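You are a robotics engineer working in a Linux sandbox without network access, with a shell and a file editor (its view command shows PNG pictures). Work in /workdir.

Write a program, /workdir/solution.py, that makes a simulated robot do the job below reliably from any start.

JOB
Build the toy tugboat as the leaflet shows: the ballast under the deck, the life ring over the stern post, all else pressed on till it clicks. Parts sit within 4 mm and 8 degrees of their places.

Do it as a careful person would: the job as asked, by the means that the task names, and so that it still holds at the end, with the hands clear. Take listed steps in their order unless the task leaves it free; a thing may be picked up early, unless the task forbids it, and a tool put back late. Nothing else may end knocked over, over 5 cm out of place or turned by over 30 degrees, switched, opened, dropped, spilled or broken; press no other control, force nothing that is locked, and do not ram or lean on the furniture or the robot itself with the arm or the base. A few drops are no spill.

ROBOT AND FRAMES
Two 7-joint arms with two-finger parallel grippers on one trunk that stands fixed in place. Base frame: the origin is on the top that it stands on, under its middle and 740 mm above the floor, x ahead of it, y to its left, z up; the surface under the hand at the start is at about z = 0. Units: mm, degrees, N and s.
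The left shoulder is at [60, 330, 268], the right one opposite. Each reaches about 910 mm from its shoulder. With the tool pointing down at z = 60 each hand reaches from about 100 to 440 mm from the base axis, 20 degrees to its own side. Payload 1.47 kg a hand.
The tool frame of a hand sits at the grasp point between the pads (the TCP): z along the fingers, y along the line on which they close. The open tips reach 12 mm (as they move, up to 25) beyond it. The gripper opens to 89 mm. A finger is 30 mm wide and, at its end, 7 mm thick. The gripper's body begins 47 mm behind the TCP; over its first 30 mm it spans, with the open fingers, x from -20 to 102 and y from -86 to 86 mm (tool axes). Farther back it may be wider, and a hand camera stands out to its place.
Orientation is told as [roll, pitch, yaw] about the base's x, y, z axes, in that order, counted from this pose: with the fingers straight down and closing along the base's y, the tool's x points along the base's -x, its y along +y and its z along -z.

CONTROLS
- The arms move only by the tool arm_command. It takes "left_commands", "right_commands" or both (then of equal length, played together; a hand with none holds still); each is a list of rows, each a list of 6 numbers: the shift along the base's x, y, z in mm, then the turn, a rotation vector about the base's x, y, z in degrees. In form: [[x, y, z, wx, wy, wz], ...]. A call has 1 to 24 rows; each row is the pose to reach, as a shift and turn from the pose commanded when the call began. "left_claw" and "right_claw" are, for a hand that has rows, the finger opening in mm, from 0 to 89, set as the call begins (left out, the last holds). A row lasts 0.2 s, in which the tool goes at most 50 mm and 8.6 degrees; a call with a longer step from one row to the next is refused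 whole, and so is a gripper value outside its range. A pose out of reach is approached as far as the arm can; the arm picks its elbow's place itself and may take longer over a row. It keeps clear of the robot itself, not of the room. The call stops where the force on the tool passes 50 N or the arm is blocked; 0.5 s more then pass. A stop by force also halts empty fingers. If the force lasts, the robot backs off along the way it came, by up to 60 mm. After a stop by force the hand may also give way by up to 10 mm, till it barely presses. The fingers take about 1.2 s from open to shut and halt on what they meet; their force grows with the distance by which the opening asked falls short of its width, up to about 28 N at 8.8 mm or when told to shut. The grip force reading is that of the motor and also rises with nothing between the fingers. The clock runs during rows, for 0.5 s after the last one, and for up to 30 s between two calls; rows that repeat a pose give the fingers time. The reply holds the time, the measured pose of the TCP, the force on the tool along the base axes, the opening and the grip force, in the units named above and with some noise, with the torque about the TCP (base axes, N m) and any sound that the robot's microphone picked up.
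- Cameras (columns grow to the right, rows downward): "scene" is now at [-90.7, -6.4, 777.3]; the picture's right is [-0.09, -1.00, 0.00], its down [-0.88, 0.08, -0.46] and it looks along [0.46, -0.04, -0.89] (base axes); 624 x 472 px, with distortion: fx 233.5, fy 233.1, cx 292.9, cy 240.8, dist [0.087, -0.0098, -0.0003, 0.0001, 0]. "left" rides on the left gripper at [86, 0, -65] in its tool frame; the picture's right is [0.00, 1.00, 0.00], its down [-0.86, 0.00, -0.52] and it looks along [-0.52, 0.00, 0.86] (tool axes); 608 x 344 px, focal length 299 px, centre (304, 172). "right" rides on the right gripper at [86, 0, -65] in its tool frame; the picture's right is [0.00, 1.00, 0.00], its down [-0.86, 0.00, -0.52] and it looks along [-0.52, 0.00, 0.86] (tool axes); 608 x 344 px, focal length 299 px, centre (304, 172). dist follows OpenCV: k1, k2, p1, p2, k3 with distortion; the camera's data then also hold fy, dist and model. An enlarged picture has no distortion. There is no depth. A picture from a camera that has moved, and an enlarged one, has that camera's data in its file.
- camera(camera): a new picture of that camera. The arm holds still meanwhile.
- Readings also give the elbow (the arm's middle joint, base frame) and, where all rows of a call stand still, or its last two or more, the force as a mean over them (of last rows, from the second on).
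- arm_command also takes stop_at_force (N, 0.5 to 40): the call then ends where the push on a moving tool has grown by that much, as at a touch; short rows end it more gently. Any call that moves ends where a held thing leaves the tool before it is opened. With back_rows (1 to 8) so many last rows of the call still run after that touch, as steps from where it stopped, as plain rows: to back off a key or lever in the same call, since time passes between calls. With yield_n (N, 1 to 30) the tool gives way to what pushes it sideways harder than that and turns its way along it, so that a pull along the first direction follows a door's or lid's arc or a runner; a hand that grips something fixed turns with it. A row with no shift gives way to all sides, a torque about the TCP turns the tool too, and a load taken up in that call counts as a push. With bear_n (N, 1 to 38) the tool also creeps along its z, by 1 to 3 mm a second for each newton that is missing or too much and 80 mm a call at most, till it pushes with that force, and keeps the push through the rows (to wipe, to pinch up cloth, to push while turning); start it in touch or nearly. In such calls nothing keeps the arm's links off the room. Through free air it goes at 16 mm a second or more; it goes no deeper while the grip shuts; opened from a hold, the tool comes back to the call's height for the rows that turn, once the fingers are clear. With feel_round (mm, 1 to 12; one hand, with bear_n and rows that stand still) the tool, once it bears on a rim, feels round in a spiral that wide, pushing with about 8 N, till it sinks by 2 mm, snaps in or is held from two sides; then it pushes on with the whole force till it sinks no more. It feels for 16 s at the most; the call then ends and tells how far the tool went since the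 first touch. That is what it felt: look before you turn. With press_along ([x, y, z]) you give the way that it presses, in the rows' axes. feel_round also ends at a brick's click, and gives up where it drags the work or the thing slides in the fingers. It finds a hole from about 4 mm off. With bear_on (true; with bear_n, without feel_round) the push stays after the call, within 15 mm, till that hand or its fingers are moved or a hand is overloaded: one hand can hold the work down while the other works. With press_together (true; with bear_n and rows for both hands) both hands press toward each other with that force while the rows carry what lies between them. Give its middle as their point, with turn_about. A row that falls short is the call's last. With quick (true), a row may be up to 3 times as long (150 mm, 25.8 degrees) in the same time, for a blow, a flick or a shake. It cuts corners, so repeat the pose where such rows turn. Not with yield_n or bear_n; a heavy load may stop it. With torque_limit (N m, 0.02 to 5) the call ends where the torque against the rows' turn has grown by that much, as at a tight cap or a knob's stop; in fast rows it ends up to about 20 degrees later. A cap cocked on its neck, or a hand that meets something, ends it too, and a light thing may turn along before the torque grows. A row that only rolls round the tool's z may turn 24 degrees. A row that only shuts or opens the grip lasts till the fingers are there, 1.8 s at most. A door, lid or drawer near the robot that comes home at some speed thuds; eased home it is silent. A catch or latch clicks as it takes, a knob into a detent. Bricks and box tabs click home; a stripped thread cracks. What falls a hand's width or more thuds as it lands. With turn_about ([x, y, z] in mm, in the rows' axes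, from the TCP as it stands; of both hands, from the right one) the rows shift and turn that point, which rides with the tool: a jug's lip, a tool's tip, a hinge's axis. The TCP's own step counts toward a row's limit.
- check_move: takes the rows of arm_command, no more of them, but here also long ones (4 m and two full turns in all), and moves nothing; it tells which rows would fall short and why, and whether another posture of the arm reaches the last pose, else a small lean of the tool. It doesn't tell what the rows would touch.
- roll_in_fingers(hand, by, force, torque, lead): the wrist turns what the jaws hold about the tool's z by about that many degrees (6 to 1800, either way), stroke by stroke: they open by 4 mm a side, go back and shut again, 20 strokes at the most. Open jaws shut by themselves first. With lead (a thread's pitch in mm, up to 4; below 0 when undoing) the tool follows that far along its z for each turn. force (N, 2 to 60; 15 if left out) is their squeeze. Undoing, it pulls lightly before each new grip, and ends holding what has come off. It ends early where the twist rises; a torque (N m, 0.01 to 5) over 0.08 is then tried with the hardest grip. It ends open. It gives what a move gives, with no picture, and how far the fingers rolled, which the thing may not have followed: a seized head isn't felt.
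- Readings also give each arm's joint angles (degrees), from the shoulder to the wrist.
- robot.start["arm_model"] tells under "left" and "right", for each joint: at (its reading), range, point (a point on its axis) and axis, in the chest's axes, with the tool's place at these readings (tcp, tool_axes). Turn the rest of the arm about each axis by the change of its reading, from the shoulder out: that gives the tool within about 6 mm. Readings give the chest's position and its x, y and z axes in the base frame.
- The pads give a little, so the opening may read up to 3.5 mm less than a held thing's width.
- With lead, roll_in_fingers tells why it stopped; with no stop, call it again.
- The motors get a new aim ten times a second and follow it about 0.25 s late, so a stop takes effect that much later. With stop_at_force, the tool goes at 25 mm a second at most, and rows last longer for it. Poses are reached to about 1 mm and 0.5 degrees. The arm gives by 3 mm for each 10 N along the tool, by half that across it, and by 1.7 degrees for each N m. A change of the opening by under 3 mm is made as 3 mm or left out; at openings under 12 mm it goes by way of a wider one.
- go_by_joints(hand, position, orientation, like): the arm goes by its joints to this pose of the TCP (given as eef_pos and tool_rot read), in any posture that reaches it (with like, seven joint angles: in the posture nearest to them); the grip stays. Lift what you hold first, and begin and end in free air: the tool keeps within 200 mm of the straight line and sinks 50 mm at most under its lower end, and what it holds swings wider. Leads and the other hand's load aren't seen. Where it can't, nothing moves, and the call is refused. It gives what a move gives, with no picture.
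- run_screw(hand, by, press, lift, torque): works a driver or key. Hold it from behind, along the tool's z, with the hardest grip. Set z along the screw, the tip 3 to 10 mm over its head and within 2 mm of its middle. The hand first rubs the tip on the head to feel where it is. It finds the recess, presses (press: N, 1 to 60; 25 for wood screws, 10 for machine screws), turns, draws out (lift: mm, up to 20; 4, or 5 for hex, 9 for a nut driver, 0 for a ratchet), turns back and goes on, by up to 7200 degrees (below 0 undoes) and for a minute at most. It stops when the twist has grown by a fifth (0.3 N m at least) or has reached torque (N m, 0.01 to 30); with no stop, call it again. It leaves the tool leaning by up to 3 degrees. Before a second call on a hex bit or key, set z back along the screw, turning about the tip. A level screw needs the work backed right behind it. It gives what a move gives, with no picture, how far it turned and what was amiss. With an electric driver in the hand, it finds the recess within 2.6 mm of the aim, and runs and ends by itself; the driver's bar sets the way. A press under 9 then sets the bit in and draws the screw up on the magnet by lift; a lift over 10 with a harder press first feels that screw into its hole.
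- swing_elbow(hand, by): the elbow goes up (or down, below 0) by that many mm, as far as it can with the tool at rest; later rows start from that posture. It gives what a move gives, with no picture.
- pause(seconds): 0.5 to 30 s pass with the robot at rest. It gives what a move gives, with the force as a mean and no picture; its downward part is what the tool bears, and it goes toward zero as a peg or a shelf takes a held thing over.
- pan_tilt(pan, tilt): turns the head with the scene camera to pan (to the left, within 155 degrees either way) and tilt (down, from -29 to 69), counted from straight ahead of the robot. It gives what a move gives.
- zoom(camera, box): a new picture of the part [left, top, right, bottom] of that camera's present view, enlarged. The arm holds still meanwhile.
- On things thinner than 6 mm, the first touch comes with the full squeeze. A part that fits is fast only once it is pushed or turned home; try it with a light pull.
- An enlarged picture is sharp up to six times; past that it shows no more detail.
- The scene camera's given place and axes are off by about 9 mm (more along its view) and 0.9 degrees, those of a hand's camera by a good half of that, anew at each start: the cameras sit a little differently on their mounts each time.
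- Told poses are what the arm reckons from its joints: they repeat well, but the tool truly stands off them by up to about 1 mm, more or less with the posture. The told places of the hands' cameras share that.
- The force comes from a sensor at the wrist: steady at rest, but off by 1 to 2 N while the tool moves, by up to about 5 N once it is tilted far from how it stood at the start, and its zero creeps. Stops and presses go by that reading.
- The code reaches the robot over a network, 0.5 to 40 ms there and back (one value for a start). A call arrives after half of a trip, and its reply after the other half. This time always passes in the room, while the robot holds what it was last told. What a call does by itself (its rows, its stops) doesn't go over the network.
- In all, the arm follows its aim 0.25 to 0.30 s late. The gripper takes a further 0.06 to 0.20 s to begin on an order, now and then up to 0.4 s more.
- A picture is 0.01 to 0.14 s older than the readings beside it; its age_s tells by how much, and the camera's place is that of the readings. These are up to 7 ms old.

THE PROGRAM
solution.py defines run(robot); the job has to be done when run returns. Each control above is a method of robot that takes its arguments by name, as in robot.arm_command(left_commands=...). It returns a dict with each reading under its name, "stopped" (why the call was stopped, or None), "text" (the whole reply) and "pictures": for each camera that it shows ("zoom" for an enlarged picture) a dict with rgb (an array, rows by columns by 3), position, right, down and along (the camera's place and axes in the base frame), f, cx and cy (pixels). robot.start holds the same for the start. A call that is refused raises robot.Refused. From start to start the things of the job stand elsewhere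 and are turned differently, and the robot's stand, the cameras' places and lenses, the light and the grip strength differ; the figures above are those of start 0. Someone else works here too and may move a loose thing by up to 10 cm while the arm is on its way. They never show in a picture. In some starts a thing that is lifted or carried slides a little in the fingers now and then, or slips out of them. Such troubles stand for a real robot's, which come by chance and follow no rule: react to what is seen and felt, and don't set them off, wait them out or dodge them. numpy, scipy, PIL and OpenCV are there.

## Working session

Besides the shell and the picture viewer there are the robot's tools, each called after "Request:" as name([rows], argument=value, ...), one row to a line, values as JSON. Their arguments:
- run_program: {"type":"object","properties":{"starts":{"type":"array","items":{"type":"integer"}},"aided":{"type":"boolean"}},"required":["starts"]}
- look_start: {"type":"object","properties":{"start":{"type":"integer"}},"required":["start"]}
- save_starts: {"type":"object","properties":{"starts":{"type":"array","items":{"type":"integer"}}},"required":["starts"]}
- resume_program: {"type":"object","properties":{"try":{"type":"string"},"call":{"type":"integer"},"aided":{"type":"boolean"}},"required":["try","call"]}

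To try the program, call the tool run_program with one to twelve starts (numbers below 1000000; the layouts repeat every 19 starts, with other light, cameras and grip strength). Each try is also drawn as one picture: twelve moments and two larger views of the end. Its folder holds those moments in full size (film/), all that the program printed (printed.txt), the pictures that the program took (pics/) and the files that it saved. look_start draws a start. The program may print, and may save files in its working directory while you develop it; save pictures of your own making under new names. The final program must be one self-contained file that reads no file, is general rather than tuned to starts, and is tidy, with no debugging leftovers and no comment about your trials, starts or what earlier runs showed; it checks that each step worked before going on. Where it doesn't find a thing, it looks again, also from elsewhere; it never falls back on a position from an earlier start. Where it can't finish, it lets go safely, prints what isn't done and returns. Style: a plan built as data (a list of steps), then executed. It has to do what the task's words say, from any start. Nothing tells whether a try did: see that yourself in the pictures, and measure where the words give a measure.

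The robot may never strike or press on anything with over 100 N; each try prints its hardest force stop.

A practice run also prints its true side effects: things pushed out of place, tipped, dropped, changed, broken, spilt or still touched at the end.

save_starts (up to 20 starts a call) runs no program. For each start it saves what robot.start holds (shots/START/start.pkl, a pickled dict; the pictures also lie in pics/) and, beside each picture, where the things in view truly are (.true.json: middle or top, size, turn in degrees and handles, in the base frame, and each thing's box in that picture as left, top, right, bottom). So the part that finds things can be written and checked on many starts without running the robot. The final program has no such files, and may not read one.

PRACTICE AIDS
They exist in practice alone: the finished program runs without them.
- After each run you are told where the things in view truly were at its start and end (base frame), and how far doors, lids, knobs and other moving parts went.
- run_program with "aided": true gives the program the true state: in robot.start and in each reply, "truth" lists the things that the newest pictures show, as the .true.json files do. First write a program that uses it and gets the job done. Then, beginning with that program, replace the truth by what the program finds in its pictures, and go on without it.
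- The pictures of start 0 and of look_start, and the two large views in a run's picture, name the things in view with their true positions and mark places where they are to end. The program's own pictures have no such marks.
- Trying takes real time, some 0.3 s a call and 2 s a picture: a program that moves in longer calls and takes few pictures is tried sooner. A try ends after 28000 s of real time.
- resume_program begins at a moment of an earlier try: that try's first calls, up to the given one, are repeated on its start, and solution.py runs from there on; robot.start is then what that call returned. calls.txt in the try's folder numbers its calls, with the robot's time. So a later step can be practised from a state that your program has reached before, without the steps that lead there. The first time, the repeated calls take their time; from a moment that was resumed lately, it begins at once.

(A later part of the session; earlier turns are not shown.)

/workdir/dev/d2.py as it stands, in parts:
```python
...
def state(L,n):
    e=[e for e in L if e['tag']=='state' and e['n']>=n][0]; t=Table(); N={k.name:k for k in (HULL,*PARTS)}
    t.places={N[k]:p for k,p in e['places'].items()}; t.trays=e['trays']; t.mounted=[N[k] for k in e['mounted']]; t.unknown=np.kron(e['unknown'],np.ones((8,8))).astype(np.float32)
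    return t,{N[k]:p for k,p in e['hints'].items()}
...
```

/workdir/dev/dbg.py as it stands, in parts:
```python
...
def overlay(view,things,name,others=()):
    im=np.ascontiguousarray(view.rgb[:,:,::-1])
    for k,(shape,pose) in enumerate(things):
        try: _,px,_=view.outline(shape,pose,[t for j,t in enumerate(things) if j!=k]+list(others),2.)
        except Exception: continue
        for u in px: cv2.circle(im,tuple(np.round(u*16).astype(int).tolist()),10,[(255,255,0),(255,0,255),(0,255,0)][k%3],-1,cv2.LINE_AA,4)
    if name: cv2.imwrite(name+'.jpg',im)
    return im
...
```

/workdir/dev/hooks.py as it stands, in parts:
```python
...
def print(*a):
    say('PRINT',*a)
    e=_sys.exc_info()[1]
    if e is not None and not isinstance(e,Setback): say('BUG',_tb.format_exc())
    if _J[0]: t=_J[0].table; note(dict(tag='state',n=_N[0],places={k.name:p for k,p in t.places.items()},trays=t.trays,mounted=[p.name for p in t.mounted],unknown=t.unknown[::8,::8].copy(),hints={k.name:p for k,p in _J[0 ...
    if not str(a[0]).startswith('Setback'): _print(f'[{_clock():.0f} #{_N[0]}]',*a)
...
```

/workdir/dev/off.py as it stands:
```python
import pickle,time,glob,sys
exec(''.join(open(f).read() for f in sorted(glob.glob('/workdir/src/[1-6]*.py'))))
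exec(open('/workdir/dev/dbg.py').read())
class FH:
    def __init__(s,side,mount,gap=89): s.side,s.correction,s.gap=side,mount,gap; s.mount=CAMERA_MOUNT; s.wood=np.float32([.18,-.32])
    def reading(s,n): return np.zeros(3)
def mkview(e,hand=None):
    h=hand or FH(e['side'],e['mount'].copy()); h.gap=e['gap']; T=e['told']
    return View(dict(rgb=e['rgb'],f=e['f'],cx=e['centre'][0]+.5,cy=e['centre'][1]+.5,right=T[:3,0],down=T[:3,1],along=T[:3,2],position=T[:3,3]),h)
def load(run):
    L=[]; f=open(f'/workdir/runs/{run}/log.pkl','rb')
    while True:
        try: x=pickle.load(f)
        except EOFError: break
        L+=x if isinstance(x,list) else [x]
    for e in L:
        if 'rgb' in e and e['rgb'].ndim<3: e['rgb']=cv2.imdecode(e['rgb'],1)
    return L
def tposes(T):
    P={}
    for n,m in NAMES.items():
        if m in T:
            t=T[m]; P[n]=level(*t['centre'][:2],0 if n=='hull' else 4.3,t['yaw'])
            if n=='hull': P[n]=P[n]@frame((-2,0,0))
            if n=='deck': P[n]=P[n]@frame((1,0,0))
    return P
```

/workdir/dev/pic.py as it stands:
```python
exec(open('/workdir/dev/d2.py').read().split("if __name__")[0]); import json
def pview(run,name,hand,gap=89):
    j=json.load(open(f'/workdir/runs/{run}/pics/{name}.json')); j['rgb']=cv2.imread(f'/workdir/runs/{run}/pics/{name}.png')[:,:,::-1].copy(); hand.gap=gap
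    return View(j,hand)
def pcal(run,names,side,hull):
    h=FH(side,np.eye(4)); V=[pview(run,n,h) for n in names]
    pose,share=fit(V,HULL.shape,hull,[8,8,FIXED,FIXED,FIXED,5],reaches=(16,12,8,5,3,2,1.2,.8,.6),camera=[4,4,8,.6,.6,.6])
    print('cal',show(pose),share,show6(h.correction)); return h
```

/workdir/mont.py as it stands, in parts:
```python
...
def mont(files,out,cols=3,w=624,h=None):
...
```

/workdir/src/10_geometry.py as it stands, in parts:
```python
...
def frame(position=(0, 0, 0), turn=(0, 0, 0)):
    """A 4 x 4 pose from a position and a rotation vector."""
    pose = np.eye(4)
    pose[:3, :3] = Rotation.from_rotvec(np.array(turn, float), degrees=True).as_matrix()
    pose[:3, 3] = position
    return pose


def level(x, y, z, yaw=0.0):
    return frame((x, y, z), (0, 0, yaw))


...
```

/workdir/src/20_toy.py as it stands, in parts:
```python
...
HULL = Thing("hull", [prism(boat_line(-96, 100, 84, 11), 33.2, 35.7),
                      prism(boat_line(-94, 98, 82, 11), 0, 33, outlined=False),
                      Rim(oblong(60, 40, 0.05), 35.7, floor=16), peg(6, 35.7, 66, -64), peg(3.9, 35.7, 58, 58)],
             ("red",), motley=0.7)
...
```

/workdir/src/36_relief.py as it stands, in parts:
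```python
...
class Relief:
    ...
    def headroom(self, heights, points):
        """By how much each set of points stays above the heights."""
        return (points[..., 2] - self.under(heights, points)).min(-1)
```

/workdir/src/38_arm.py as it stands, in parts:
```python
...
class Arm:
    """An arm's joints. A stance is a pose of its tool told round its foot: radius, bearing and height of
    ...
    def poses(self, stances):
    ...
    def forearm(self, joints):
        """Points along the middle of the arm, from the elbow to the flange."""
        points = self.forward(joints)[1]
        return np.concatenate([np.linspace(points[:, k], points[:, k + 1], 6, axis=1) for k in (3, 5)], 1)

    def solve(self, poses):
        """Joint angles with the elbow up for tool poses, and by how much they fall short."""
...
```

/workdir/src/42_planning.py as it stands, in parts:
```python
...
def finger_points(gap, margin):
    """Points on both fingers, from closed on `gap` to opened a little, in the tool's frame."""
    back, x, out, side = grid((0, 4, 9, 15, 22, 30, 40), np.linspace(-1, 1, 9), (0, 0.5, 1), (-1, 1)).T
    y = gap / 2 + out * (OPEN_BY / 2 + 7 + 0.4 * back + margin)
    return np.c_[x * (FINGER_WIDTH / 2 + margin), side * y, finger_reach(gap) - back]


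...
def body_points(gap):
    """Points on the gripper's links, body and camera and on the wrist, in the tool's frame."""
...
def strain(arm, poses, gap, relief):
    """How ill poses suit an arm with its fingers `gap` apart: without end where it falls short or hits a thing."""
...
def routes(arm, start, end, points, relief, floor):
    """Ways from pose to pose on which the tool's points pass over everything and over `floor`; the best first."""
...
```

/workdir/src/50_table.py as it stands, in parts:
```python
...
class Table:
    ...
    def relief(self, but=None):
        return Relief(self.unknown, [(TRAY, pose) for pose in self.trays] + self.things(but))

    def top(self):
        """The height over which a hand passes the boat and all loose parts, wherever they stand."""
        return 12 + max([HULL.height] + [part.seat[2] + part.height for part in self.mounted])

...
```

```bash
cd /workdir && tail -45 runs/034_start1906/trace.txt; tail -8 runs/034_start1906/calls.txt; cat dev/hooks.py
```

```text
[  28.0 #19]   elbow left [ -3. -61.  28. 133.  40.  83. -36.] [ 34. -50.  12. 136.  15.  69. -13.] 0.6 1.4
[  28.0 #19]       at left [330. -55. 400.  -0. -25.  -0.] [ 34. -50.  12. 136.  15.  69. -13.]
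[  30.1 #22]       at left [250. -15. 400.   0. -25.  -0.] [ 13. -64.   1. 142.   2.  77.  -1.]
[  35.3 #25]       at left [380.  80. 350.  -0.   0.   0.] [-22. -29. -44. 115. -20.  87.  19.]
[  37.2 #26]   unwound left [-22. -29. -44. 115. -20.  87.  19.] [-78. -19.  -2. 116.  -1.  83.   0.]
[  39.7 #28]       at right [270. -30. 400.   0. -25.  -0.] [-38. -60.   4. 141.   6.  75.  -6.]
[  42.8 #31]       at right [469.   5. 400.   0. -25.  -0.] [-24. -23.  24. 118.  13.  58. -10.]
[  45.9 #34]       at right [331.  55. 400.   0. -25.   0.] [  9. -55.  24. 134.  32.  77. -29.]
[  48.8 #37]       at right [250.  15. 401.  -0. -25.   0.] [ -9. -66.  10. 141.  17.  80. -17.]
[  48.8 #38]   notice hull[226. -75.   0. 122.   0.] life ring[211. 190.   4.   0.   0.] funnel top[ 192. -359.    4.    0.    0.] roof[ 269. -435.    4.   90.    0.] lamp[ 184. -429.    4.    0.    0.] ballast[212. 270.   4.  90.   0.] cabin[ 278. -293.    4.   90.    0.] funnel[ 198. -289.    4.    0.    0.] sailor[212. 128.   4.   0.   0.] wheelhouse[ 271. -367.    4.   90.    0.] deck[291. 207.   4. -89.   0.]
[  59.2 #41]   elbow right [-20. -71.  61. 149.  56.  87.  55.] [ 31. -32.  24. 154.  14.  56.  92.] 0.7 1.7
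[  59.2 #41]       at right [ 302.   55.  169. -104.   -0.   -0.] [ 31. -32.  24. 154.  14.  56.  92.]
[  62.5 #44]       at right [302.  40. 169.   2.  -0.  -0.] [ 43. -29.  -3. 154.  -2.  55.  -0.]
[  65.0 #47]       at right [302.  74. 169.  -2.   0.   0.] [ 62. -30.  12. 154.   7.  55.  -4.]
[  68.4 #50]       at right [302.  58. 169. 104.   0.  -0.] [ 73. -30. -14. 154.  -9.  55. -96.]
[  68.4 #51] calibrate right [230.25 -74.69  -0.   122.58   0.  ] 0.93 [-0.74 -5.79  3.36 -0.47  0.4   0.1 ] ([231.0, -72.0, 33.0], 122.0, 0)
[  77.2 #54]       at right [380. -80. 350.  -0.   0.  -0.] [-37. -24. -34. 116. -13.  85.  13.]
[  79.6 #55]   unwound right [-37. -24. -34. 116. -13.  85.  13.] [-77. -19.  -2. 116.  -1.  83.   0.]
[  87.8 #58]       at left [ 437.  -68.  169. -104.   -0.   -0.] [  15.   -3.   53.  129.    3.   53. -106.]
[  91.2 #61]       at left [433. -79. 169.  -3.  -0.   0.] [ 15.  -6.  63. 130.   7.  53.  -8.]
[  92.8 #64]       at left [434. -55. 169.   3.  -0.  -0.] [  0.  -4.  54. 130.   5.  53.  -0.]
[  96.2 #67]       at left [436. -66. 168. 104.  -0.   0.] [ -5.  -6.  71. 129.   7.  53.  99.]
[  96.2 #68] calibrate left [232.22 -72.99  -0.   122.53   0.  ] 0.91 [-0.1   2.55  6.23 -0.37 -0.59 -0.4 ] ([231.0, -72.0, 33.0], 122.0, 0)
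[  96.2 #68]   notice life ring[209. 197.   4.   0.   0.] funnel top[ 195. -359.    4.    0.    0.] ballast[206. 273.   4.  90.   0.] roof[ 269. -438.    4.   90.    0.] lamp[ 187. -430.    4.    0.    0.] cabin[ 281. -295.    4.   90.    0.] funnel[ 201. -289.    4.    0.    0.] sailor[210. 136.   4.   0.   0.] wheelhouse[ 275. -369.    4.   90.    0.] deck[288. 212.   4. -88.   0.]
[  96.2 #70] == ballast left [160. -21.  41.  21.  14.   0.] w 14 top 169.0
[ 104.2 #72]       at left [160. -21. 102.  21.  14.   0.] [  6. -47.  13. 174.  13.  67.   6.]
[ 104.2 #74]   locate ballast [207.37 275.26   4.2   92.14   0.  ] 0.98 ([206.0, 275.0, 13.0], -88.0, 0)
[ 114.6 #80]   held ballast [207.51 275.54  93.1 ] [0.98, 0.95] gap 14.0
[ 115.4 #82]     left {} stopped in row 1 (left hand): the held thing left the tool; the commanded pose is now the measured one [210.4 275.8 105.4] F [-0.3  0.1  0.3] gap 0.0 ['stopped in row 1 (left hand): the held thing left the tool; the commanded pose is now the measured one']
[ 118.0 #83] PRINT Setback: the ballast slipped out of the fingers.
[ 120.5 #85]       at left [154. -20. 262. -31. -15.   0.] [ 20. -88.  -8. 165.  -0.  90. -31.]
[ 122.4 #87]   notice ballast[209. 277.   4.  75.   0.]
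[ 122.4 #87] PRINT Setback: the ballast is nowhere to be seen.
[ 122.4 #87] PRINT Setback: the ballast is nowhere to be seen.
[ 122.4 #87] PRINT Setback: the ballast is nowhere to be seen.
[ 122.4 #87] PRINT Setback: the ballast is nowhere to be seen.
[ 122.4 #87] PRINT Setback: the ballast is nowhere to be seen.
[ 122.4 #87] PRINT Setback: the ballast is nowhere to be seen.
[ 122.4 #87] PRINT Setback: the ballast is nowhere to be seen.
[ 122.4 #87] PRINT Setback: the ballast is nowhere to be seen.
[ 122.4 #87] PRINT Setback: the ballast is nowhere to be seen.
[ 156.9 #89]   unwound left [ 22. -73.  -6. 141.   2.  99. -30.] [-77. -19.  -3. 116.  -1.  83.   0.]
[ 156.9 #89] PRINT Gave up at the step 'mount'. Not on the boat: ballast, deck, funnel, cabin, sailor, life ring, funnel top, wheelhouse, roof, lamp.
[ 156.9 #89] end, real 417
[ 156.9 #89] peak MB 204
82 115.4 s arm_command
83 118.0 s pause
84 118.3 s check_move
85 120.5 s arm_command
86 122.4 s arm_command
87 122.4 s camera
88 154.1 s arm_command
89 156.9 s go_by_joints

# ---- development hooks
import time as _t, functools as _ft, traceback as _tb, sys as _sys
_J=[None]; _N=[0]; _T0=_t.time()
def _clock(): return _J[0].hands[0].readings['clock'] if _J[0] else 0
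def say(*a):
    with open('trace.txt','a') as f: _print(f'[{_clock():6.1f} #{_N[0]}]',*a,file=f)
import builtins as _b
_print=_b.print
def print(*a):
    say('PRINT',*a)
    e=_sys.exc_info()[1]
    if e is not None and not isinstance(e,Setback): say('BUG',_tb.format_exc())
    if _J[0]: t=_J[0].table; note(dict(tag='state',n=_N[0],places={k.name:p for k,p in t.places.items()},trays=t.trays,mounted=[p.name for p in t.mounted],unknown=t.unknown[::8,::8].copy(),hints={k.name:p for k,p in _J[0].hints.items()}))
    if not str(a[0]).startswith('Setback'): _print(f'[{_clock():.0f} #{_N[0]}]',*a)
def _wrap(owner,name,after=None,before=None):
    f=owner[name] if isinstance(owner,dict) else getattr(owner,name)
    @_ft.wraps(f)
    def g(*a,**k):
        if before: before(*a,**k)
        r=f(*a,**k)
        if after: after(r,*a,**k)
        return r
    if isinstance(owner,dict): owner[name]=g
    else: setattr(owner,name,g)
_wrap(Builder,'__init__',lambda r,s,robot:_J.__setitem__(0,s))
def _count(*a,**k): _N[0]+=1
def _called(r,h,control,**k):
    if control=='check_move':
        if 'every row is in reach' not in r['text']: say('    cannot',h.side,len(k[h.side+'_commands']),r['text'][:170].replace('\n',' '))
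        return
    ex=[l for l in r['text'].split('\n') if l.startswith(('heard','stopped','the ')) and 'as much as was asked' not in l and control in('arm_command','pause','go_by_joints')]
    if 'bear_n' in k or (control=='arm_command' and h.force[2]>10) or ('stop_at_force' in k and (r['stopped'] or k['stop_at_force']==10)) or ex or r.get('stopped'):
        say('   ',h.side,{a:round(b) for a,b in k.items() if a in('bear_n','stop_at_force')},('stop' if 'stop_at_force' in k else r['stopped']) if r['stopped'] else '',h.pose[:3,3].round(1),'F',h.force,'gap',h.gap,[e[:150] for e in ex])
    if 'truth' in r:
        for t in r['truth']: TRUE[t['name']]=t
TRUE={}
_wrap(Hand,'call',_called,_count)
def _pic(view,things,tag,**kw):
    overlay(view,[(t.shape,p) for t,p in things],f'{_N[0]:03d}_{tag}'.replace(' ','_'))
    keep(view,tag,n=_N[0],things=[(t.name,p) for t,p in things],mounted=[p.name for p in _J[0].table.mounted],**kw)
def _true(th):
    t=TRUE.get(NAMES[[k for k in THING if THING[k] is th][0]]); return (t['centre'],t['yaw'],t['tilt']) if t else ''
_M=[]
_wrap(globals(),'measure',lambda r,view,thing,*a,**k:_M.append((view,thing,*r)))
_wrap(globals(),'measure_slip',lambda r,view,thing,pose,o:(say('  slip',thing.name,show6(inverse(pose)@r[0]),round(r[1],2)),_pic(view,[(thing,r[0])],'slip '+thing.name,before=pose)))
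_wrap(globals(),'gaze',lambda r,view,pose,o:(say('  gaze',r,_true(SAILOR)),_pic(view,[(SAILOR,pose)],'gaze')))
_wrap(globals(),'measure_freely',lambda r,views,thing,g,o,f:(say('  examine',thing.name,'lead',carry(g,thing.middle).round(),'->',carry(r[0],thing.middle).round(1),show(r[0])[3:].round(1),round(r[1],2),len(views),_true(thing)),[_pic(v,[(thing,r[0])],f'exam{k} '+thing.name,lead=g) for k,v in enumerate(views)]))
_wrap(Hand,'drag',lambda r,h,s,i:say('  drag',s.round()))
_F=[]; _D=[0]
_wrap(globals(),'fit',lambda r,views,*a,**k:_F.append((views,*r)))
def _report(name,text):
    f=getattr(Builder,name)
    @_ft.wraps(f)
    def g(self,*a,**k):
        if not _D[0]: _M.clear()
        m=len(_M); _F.clear(); _D[0]+=1
        try: return f(self,*a,**k)
        finally:
            _D[0]-=1
            try: text(_M[m:],self,*a,**k)
            except Exception as e: say('hook',name,repr(e))
    setattr(Builder,name,g)
def _located(M,j,hand,thing):
    M=[m for m in M if m[1] is thing]; v,_,p,q=max(M,key=lambda m:m[3]-(distance(m[2],j.table.places[thing]) if thing in j.table.places else 0)); say('  locate',thing.name,show(p),round(q,2),_true(thing)); _pic(v,[(thing,p)],'locate '+thing.name)
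_report('locate',_located)
def _tracked(M,j,hand,view=None):
    v,b,p,q=max([m for m in M if m[0] is M[-1][0]],key=lambda m:m[3]); say('  hull',show(p)[[0,1,3]],[round(float(m[3]),2) for m in M][:3],_true(HULL)); _pic(v,[(b,p)],'hull')
_report('track_boat',_tracked)
def _seat(M,j,hand,part):
    v,t,p,q=M[-1]; say('  seat',t.name,show6(inverse(j.table.seat(part))@p),round(q,2),_true(part)); _pic(v,[(t,p)],'seat '+part.name)
_report('check_seat',_seat)
def _cal(M,j,side):
    V,p,q=_F[-1]; say('calibrate',side,show(p),round(q,2),show6(V[0].hand.correction),_true(HULL))
    for v in V: keep(v,'cal')
_report('calibrate',_cal)
def _fetched(M,j,part,m):
    M=[m for m in M if m[1] is part]
    if M: v,_,p,q=M[-1]; say('  held' if j.load else '  not held',part.name,show(p)[[0,1,3]],[round(float(m[3]),2) for m in M[-2:]],'gap',v.gap); _pic(v,[(part,p)],'held '+part.name)
_report('fetch',_fetched)
def _insp(M,j):
    say('inspect',[(m[1].name,round(float(m[3]),2),round(float(distance(m[2],j.table.seat(m[1]))),1)) for m in M if m[1] in PARTS])
_report('inspect',_insp)
_wrap(Builder,'choose_grasp',lambda r,j,part,m:say('==',part.name,r[0].side,r[0].arm.stances(j.table.places[part]@r[1].tool).round(),'w',r[1].width,'top',r[2][:,2,3].max().round()))
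_wrap(Builder,'insert',before=lambda j,on:say('  insert',j.load.part.name,j.load.hand.arm.stances(j.load.tool_for(j.table.places[HULL]@on)).round(),j.load.hand.joints.round()))
_wrap(Builder,'offset',lambda r,j,on:say('  offset',j.load.part.name,np.r_[r[:2]@j.load.hand.pose[:2,:2],r[2]].round(1)))
_wrap(Builder,'go',lambda r,j,h,*a,**k:say('      at',h.side,h.arm.stances(h.pose).round(),h.joints.round()))
_wrap(Builder,'put_down',before=lambda j,goal:say('  put down',show(goal)))
_wrap(Builder,'press_from_above',before=lambda j,h,p:say('  top press',p.name))
_wrap(Hand,'go_by_joints',lambda r,h,g:say('  unwound',h.side,_P['j'],h.joints.round()),lambda h,g:_P.update(j=h.joints.round()))
_wrap(Hand,'lift_elbow',lambda r,h:_P['n']<_N[0] and say('  elbow',h.side,_P['j'],h.joints.round(),round(distance(h.pose,_P['p']),1),round(_clock()-_P['t'],1)),lambda h:_P.update(j=h.joints.round(),n=_N[0],p=h.pose,t=_clock()))
_wrap(Table,'add_to_boat',lambda r,t,p:say('MOUNTED',p.name))
_wrap(Table,'notice',lambda r,t,*a,**k:_noticed(t),lambda t,*a,**k:_P.update(old=dict(t.places)))
_P={}
def _noticed(t):
    new=[(k.name,show(p).round()) for k,p in t.places.items() if _P['old'].get(k) is not p]
    if new: say('  notice',*[f'{n}{p}' for n,p in new])
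_wrap(Sight,'__init__',lambda r,s,v:keep(v,'sight',n=_N[0]))
PLAN=[(getattr(Builder,a.__name__),*r) for a,*r in PLAN]
_run=run
def run(robot):
    try: _run(robot)
    except Exception: print(_tb.format_exc())
    finally:
        say('end, real',round(_t.time()-_T0)); 
        say('peak MB',__import__('resource').getrusage(0).ru_maxrss//1024)
```

```bash
cd /workdir && ls shots | head -5; ls shots | wc -l; ls runs/034_start1906 runs/034_start233; ls runs/034_start233/pics | head -40; head -40 runs/034_start233/trace.txt; cat dev/sv.py; head -60 dev/s5.py
```

```text
0
1
10
11
12
120
runs/034_start1906:
074_locate_ballast.jpg
080_held_ballast.jpg
calls.txt
film
film.png
log.pkl
pics
printed.txt
solution.py
trace.txt

runs/034_start233:
calls.txt
film
film.png
log.pkl
pics
printed.txt
solution.py
trace.txt
000_left.json
000_left.png
000_right.json
000_right.png
000_scene.json
000_scene.png
016_left.json
016_left.png
019_left.json
019_left.png
024_left.json
024_left.png
027_left.json
027_left.png
035_right.json
035_right.png
038_right.json
038_right.png
043_right.json
043_right.png
047_right.json
047_right.png
051_zoom.json
051_zoom.png
056_zoom.json
056_zoom.png
059_zoom.json
059_zoom.png
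063_zoom.json
063_zoom.png
066_right.json
066_right.png
070_zoom.json
070_zoom.png
074_zoom.json
074_zoom.png
077_zoom.json
077_zoom.png
082_zoom.json
082_zoom.png
[  15.1 #6]       at left [379.  80. 350.   0.   0.  -0.] [-89. -19.   8. 116.   3.  83.  -2.]
[  20.1 #8]       at right [380. -80. 350.   0.  -0.   0.] [-13. -34. -49. 115. -25.  89.  23.]
[  22.1 #9]   unwound right [-13. -34. -49. 115. -25.  89.  23.] [-78. -19.  -2. 116.  -1.  83.   1.]
[  25.4 #11]       at left [270.  30. 400.  -0. -25.   0.] [-62. -63.  14. 140.  22.  79. -23.]
[  27.7 #14]       at left [471.  -5. 400.   0. -25.  -0.] [-55. -32.  45. 116.  31.  64. -23.]
[  32.5 #18]   elbow left [-13. -65.  30. 132.  46.  89. -42.] [ 34. -50.  12. 136.  15.  69. -14.] 0.3 1.6
[  32.5 #18]       at left [330. -55. 400.  -0. -25.  -0.] [ 34. -50.  12. 136.  15.  69. -14.]
[  34.7 #21]       at left [250. -15. 400.   0. -25.   0.] [ 13. -64.   1. 142.   1.  77.  -1.]
[  39.8 #24]       at left [381.  80. 350.  -0.   0.  -0.] [-24. -28. -43. 115. -18.  87.  18.]
[  42.4 #25]   unwound left [-24. -28. -43. 115. -18.  87.  18.] [-77. -19.  -3. 116.  -1.  83.   0.]
[  44.8 #27]       at right [270. -30. 401.  -0. -25.   0.] [-51. -62.   9. 140.  15.  77. -15.]
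[  47.3 #30]       at right [470.   5. 401.   0. -25.  -0.] [-41. -26.  36. 117.  22.  61. -16.]
[  51.2 #34]   elbow right [ -3. -61.  28. 133.  40.  83. -36.] [ 38. -49.  10. 136.  12.  68. -11.] 0.5 1.5
[  51.2 #34]       at right [329.  55. 400.  -0. -25.   0.] [ 38. -49.  10. 136.  12.  68. -11.]
[  53.2 #37]       at right [250.  15. 400.  -0. -25.   0.] [ 16. -64.  -1. 142.  -1.  78.   1.]
[  53.2 #38]   notice hull[291. 143.  -0. 116.   0.] funnel top[140.   8.   4.   0.   0.] roof[ 145. -102.    4.   45.    0.] wheelhouse[207. -59.   4.  45.   0.] funnel[197.  68.   4.   0.   0.] lamp[ 99. -50.   4.   0.   0.] ballast[599. 441.   4.  45.   0.] life ring[547. 389.   4.   0.   0.] sailor[505. 341.   4.   0.   0.] cabin[256.  -8.   4.  45.   0.] deck[ 617.  344.    4. -131.    0.]
[  63.7 #40]       at right [ 524.   63.  168. -104.   -0.   -0.] [ 11.  24.  58. 109. -23.  60. 120.]
[  68.3 #44]   elbow right [ -9.  34.  74. 109. -37.  65.  30.] [ 12.  18.  46. 111. -15.  58.  16.] 0.5 1.3
[  68.3 #44]       at right [520.  54. 169.  -5.   0.   0.] [ 12.  18.  46. 111. -15.  58.  16.]
[  70.1 #47]       at right [519.  74. 169.   5.   0.   0.] [ 25.  20.  54. 110. -19.  59.   8.]
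[  73.5 #50]       at right [525.  65. 169. 104.  -0.  -0.] [  6.  31.  69. 109. -32.  63. -82.]
[  73.5 #51] calibrate right [293.51 144.8    0.   118.43   0.  ] 0.59 [0. 0. 0. 0. 0. 0.] ([305.0, 139.0, 33.0], 116.0, 0)
[  73.5 #51] PRINT Setback: the hull didn't show alike from all sides.
[  77.9 #53]       at right [523.  64. 262.   0. -15.   0.] [ -4.  -4.  67. 118.   6.  49.  -4.]
[  77.9 #54]   notice hull[292. 141.  -0. 116.   0.]
[  84.6 #56]       at right [ 523.   63.  169. -104.   -0.    0.] [ 17.  20.  51. 110. -18.  58. 117.]
[  87.9 #59]       at right [518.  54. 168.  -5.  -0.   0.] [ -5.  27.  67. 111. -29.  61.  25.]
[  89.7 #62]       at right [519.  74. 168.   5.   0.   0.] [ 12.  31.  71. 110. -33.  64.  18.]
[  94.5 #66]   elbow right [ -1.  48.  84. 107. -50.  74. -71.] [ 25.  18.  43. 110. -14.  58. -94.] 0.5 1.5
[  94.5 #66]       at right [523.  65. 170. 104.  -0.  -0.] [ 25.  18.  43. 110. -14.  58. -94.]
[  94.5 #67] calibrate right [293.   145.06  -0.   118.36   0.  ] 0.52 [0. 0. 0. 0. 0. 0.] ([305.0, 139.0, 33.0], 116.0, 0)
[  94.5 #67] PRINT Setback: the hull didn't show alike from all sides.
[  98.8 #69]       at right [522.  64. 261.   0. -15.   0.] [ 26.  -2.  38. 118.   2.  49.  -1.]
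[  98.8 #70]   notice hull[292. 142.  -0. 116.   0.]
[ 105.2 #72]       at right [ 524.   63.  169. -104.   -0.   -0.] [ 35.  15.  30. 110.  -9.  57. 111.]
[ 108.6 #75]       at right [518.  54. 168.  -5.   0.   0.] [ 18.  16.  38. 111. -12.  57.  13.]
[ 110.3 #78]       at right [518.  74. 168.   5.   0.  -0.] [ 29.  18.  49. 111. -17.  58.   7.]
[ 113.6 #81]       at right [523.  65. 169. 104.  -0.   0.] [  9.  26.  63. 109. -27.  61. -86.]
[ 113.6 #82] calibrate right [293.09 145.56  -0.   118.42   0.  ] 0.49 [0. 0. 0. 0. 0. 0.] ([305.0, 139.0, 33.0], 116.0, 0)
[ 113.6 #82] PRINT Setback: the hull didn't show alike from all sides.
exec(open('/workdir/dev/pic.py').read()); import os
from multiprocessing import Pool
def truth(s):
    T={}
    for f in glob.glob(f'/workdir/shots/{s if os.path.isdir(f"/workdir/shots/{s}") else s%19}/pics/*.true.json'):
        T.update({t['name']:t for t in json.load(open(f))['things']})
    return tposes(T)
def views(run):
    fs=sorted(f for f in glob.glob(f'/workdir/runs/{run}/pics/*.png') if f.endswith(('left.png','right.png')) and '/000_' not in f)[:8]
    H={s:FH(s,np.eye(4)) for s in('left','right')}; V=[]
    for f in fs:
        n=os.path.basename(f)[:-4]; V.append(pview(run,n,H[n.split('_')[1]]))
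    if 'wood_tint' in globals():
        for h in H.values(): h.wood=wood_tint([v for v in V if v.hand is h])
    return V
PAL={'wood':(150,190,220),'mint':(170,220,170),'pale':(220,200,255),'red':(0,0,220),'orange':(0,140,255),'yellow':(0,230,230),'green':(0,160,0),'blue':(255,130,0),'navy':(130,0,0),'white':(255,255,255),'grey':(130,130,130),'black':(0,0,0)}
def paint(s):
    im=np.zeros((*s.ground.shape,3),np.uint8)
    for k,m in s.masks.items(): im[m]=PAL[k]
    return im
def one(run):
    s=int(run.split('start')[1]); V=views(run); S=[Sight(v) for v in V]; t=Table(); t.unknown=carve(S); t.notice(S); P=truth(s); out=[]
    for n,p in P.items():
        th=THING[n]
        if th not in t.places: out.append(f'{n}:MISSING')
        else:
            d=np.linalg.norm((carry(t.places[th],th.middle)-carry(p,th.middle))[:2])
            if d>14 or lean_of(t.places[th])>1: out.append(f'{n}:{d:.0f}/{lean_of(t.places[th]):.0f}')
    cnt=[sum(any(sc>.8 and np.linalg.norm(carry(p,THING[n].middle)[:2]-P[n][:2,3])<25 for sc,p in x.sightings(THING[n],t.floors(THING[n]))) for x in S) for n in P]
    r=Relief(t.unknown,[]); blocked=[n for n,p in P.items() if r.under(r.spread,p[:3,3]+np.c_[circle(30),np.zeros(len(circle(30)))]).max()>25]
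    free=(r.under(r.exact,grid(range(100,450,10),range(-400,400,10)))==0).mean()
    w=[np.round(getattr(v.hand,'wood',0),2) for v in V[::4]]
    return f'{run:15s} trays {len(t.trays)} free {free:.2f} seen {cnt} {sum(cnt)} {out} blocked {blocked} {w[0]} {w[1]}'
if __name__=='__main__':
    runs=[os.path.basename(d) for a in sys.argv[1:] for d in sorted(glob.glob(f'/workdir/runs/{a}_start*'))]
    with Pool(4) as p: print('\n'.join(p.map(one,runs)))
# offline: how many stagings does a dropped part need
exec(open('/workdir/dev/off.py').read())
class MH:
    def __init__(s,start,side): s.side=side; s.arm=Arm(start,side); s.gap=89; s.pose=s.arm.poses(np.array([380,0,300,0,0,0.]))
    def can(s,p): return True
def job(run):
    L=load(f'012_start{run}'); T=L[-1]['truth']; P={THING[n]:p for n,p in tposes(T).items()}
    b=Builder.__new__(Builder); b.hands=[MH(L[-1]['start'],s) for s in('left','right')]; b.table=Table(); b.load=None; b.hints={}; b.tried={p:[] for p in PARTS}
    b.table.unknown=carve([Sight(mkview(e)) for e in L[:-1]]); b.table.trays=[level(*T[k]['centre'][:2],0,T[k]['yaw']) for k in T if 'tray' in k]
    b.make_way=lambda h:None
    return b,P
def steps(b,part,faced=False):
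    out=''; t=b.table
    for turn in range(6):
        ready=not(part is SAILOR and lean_of(t.places[part])>1)
        if part is SAILOR and ready: t.faced.add(part)
        try: hand,grasp,way=b.choose_grasp(part,ready)
        except Setback: return out+' NONE'
        res={}
        b.go=lambda *a,**k:None; b.insert=lambda on:res.update(seat=1); b.put_down=lambda g:res.update(goal=g); b.release=lambda:None
        take=t.places.pop(part)@grasp.tool; old=hand.pose; hand.pose=raised(take,60); b.load=Load(hand,part,grasp.width,inverse(grasp.tool))
        try: b.deliver(ready)
        except Setback: return out+' NOWAY'
        finally: b.load=None; hand.pose=old
        out+=f' {hand.side[0]}{hand.arm.stances(take)[4]:.0f}/{grasp.lean:.0f}'
        if 'seat' in res: return out+' ok'
        t.places[part]=res['goal']; out+=f'>{lean_of(res["goal"]):.0f}'
    return out+' LOOP'
if __name__=='__main__':
  mode=sys.argv[1]
  for run in sys.argv[2:]:
    b,P=job(run); rng=np.random.default_rng(int(run)); t=b.table
    if mode=='plain':
        t.places=dict(P); o=''; t0=time.time()
        for part in PARTS:
            o+=' | '+part.name[:4]+steps(b,part).replace(' ok',''); t.add_to_boat(part)
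        print(run,o,round(time.time()-t0),flush=True); continue
    for k,part in enumerate(PARTS):
        ly=[p for p in part.lyings if lean_of(p)>1]
        if not ly: continue
        ONLY=__import__("os").environ.get("ONLY")
        t.places={th:p for th,p in P.items() if th not in PARTS[:k+1]}; t.mounted=list(PARTS[:k]); t.faced=set(); R=t.relief()
        for _ in range(200):
            a=rng.uniform(0,1); xy=a*P[part][:2,3]+(1-a)*P[HULL][:2,3]+rng.normal(0,50,2)
            pose=shifted(level(0,0,0,rng.uniform(0,360))@ly[rng.integers(len(ly))],(*xy,0)); pose=raised(pose,t.floors(part)(pose[:3,3]))
            if pose[2,3]<45 and R.headroom(R.exact,carry(pose,part.points))>-0.3 and min(np.hypot(*(xy-h.arm.foot[:2])) for h in b.hands)>120: break
        if ONLY and part.name not in ONLY.split(","): continue
        t.places[part]=pose; t0=time.time()
        print(run,part.name,xy.round(),round(lean_of(pose)),'r',[round(np.hypot(*(xy-h.arm.foot[:2]))) for h in b.hands],steps(b,part),round(time.time()-t0),flush=True)
```

```bash
cd /workdir && cat > dev/f1.py <<'E'
exec(open('/workdir/dev/pic.py').read())
start=pickle.load(open('/workdir/shots/6/start.pkl','rb'))
L=load('034_start1906'); t,H=state(L,87)
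arm=Arm(start,'left'); print(arm.limits.round(), arm.foot)
R=t.relief()
for st in ([154,-20,262,-31,-15,0],[154,-20,262.5,-31,-15,0],[153,-20,262,-31,-15,0],[160,-20,262,-31,-15,0],[154,-20,300,-31,-15,0],[154,-20,200,-31,-15,0]):
    p=arm.poses(np.array([st],float)); j,s=arm.solve(p); print(st,j.round(),s, R.headroom(R.wide,arm.forearm(j)), strain(arm,p,0,R))
p=arm.poses(np.array([154,-20,262,-31,-15,0.]))
pts=np.vstack([finger_points(79,1.0)[::5],body_points(79)])
for end in ([380,80,350,0,0,0],[270,30,400,0,-25,0]):
    print(len(routes(arm,p,arm.poses(np.array(end,float)),pts,R,t.top())))
E
python3 dev/f1.py
```

```text
[[-175.  175.]
 [-116.  118.]
 [-175.  175.]
 [  -3.  181.]
 [-175.  175.]
 [ -95.  178.]
 [-175.  175.]] [ 59.97 329.92   0.  ]
[154, -20, 262, -31, -15, 0] [[ 14. -87.  -5. 164.   4.  91. -37.]] [0.] [55.83] [1.29]
[154, -20, 262.5, -31, -15, 0] [[ 14. -87.  -5. 164.   4.  91. -37.]] [0.] [56.15] [1.29]
[153, -20, 262, -31, -15, 0] [[ 14. -87.  -5. 164.   4.  91. -37.]] [0.] [54.45] [inf]
[160, -20, 262, -31, -15, 0] [[ 14. -85.  -5. 164.   4.  89. -37.]] [0.] [64.13] [1.29]
[154, -20, 300, -31, -15, 0] [[ 15. -82.  -5. 157.   4.  93. -36.]] [0.] [79.59] [1.28]
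[154, -20, 200, -31, -15, 0] [[ 11. -96.  -6. 176.   3.  88. -40.]] [0.] [11.62] [inf]
4
5
```

```bash
cd /workdir && cat dev/dbg.py; cat > dev/f2.py <<'E'
exec(open('/workdir/dev/pic.py').read())
run='034_start233'; names=['051_zoom','056_zoom','059_zoom','063_zoom']
h=FH('right',np.eye(4)); V=[pview(run,n,h) for n in names]
g=level(291,143,0,116); tr=level(305,139,0,116)@frame((-2,0,0))
ims=[overlay(v,[(HULL.shape,g)],None) for v in V]
h=pcal(run,names,'right',tr)
mont(ims,'/tmp/m.png',2,700)
E
python3 dev/f2.py
```

```text
import pickle as _pk
np.set_printoptions(precision=2,suppress=True,linewidth=200)
LOG=[]
def show(T): return np.r_[T[:3,3],yaw_of(T),lean_of(T)].round(2)
def show6(T): return np.r_[T[:3,3],turn_of(T)].round(2)
def overlay(view,things,name,others=()):
    im=np.ascontiguousarray(view.rgb[:,:,::-1])
    for k,(shape,pose) in enumerate(things):
        try: _,px,_=view.outline(shape,pose,[t for j,t in enumerate(things) if j!=k]+list(others),2.)
        except Exception: continue
        for u in px: cv2.circle(im,tuple(np.round(u*16).astype(int).tolist()),10,[(255,255,0),(255,0,255),(0,255,0)][k%3],-1,cv2.LINE_AA,4)
    if name: cv2.imwrite(name+'.jpg',im)
    return im
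def keep(view,tag,**kw):
    note(dict(tag=tag,side=view.hand.side,gap=view.gap,rgb=cv2.imencode('.png',view.rgb)[1],f=view.f,centre=view.centre,told=view.told,mount=view.hand.correction.copy(),**kw))
def note(e):
    with open('log.pkl','ab') as f: _pk.dump(e,f)
NAMES={'hull':'tugboat hull','ballast':'ballast block','deck':'tugboat deck','funnel':'tugboat funnel','cabin':'tugboat cabin','sailor':'toy sailor','ring':'life ring','funnel top':'funnel top','wheelhouse':'wheelhouse','roof':'wheelhouse roof','lamp':'roof lamp'}
THING={'hull':HULL,'ballast':BALLAST,'deck':DECK,'funnel':FUNNEL,'cabin':CABIN,'sailor':SAILOR,'ring':RING,'funnel top':FUNNEL_TOP,'wheelhouse':WHEELHOUSE,'roof':ROOF,'lamp':LAMP}
cal [306.75 137.88   0.   115.97   0.  ] 0.9444954128440367 [11.83 -1.62 -3.49  0.21  0.46  0.23]
```

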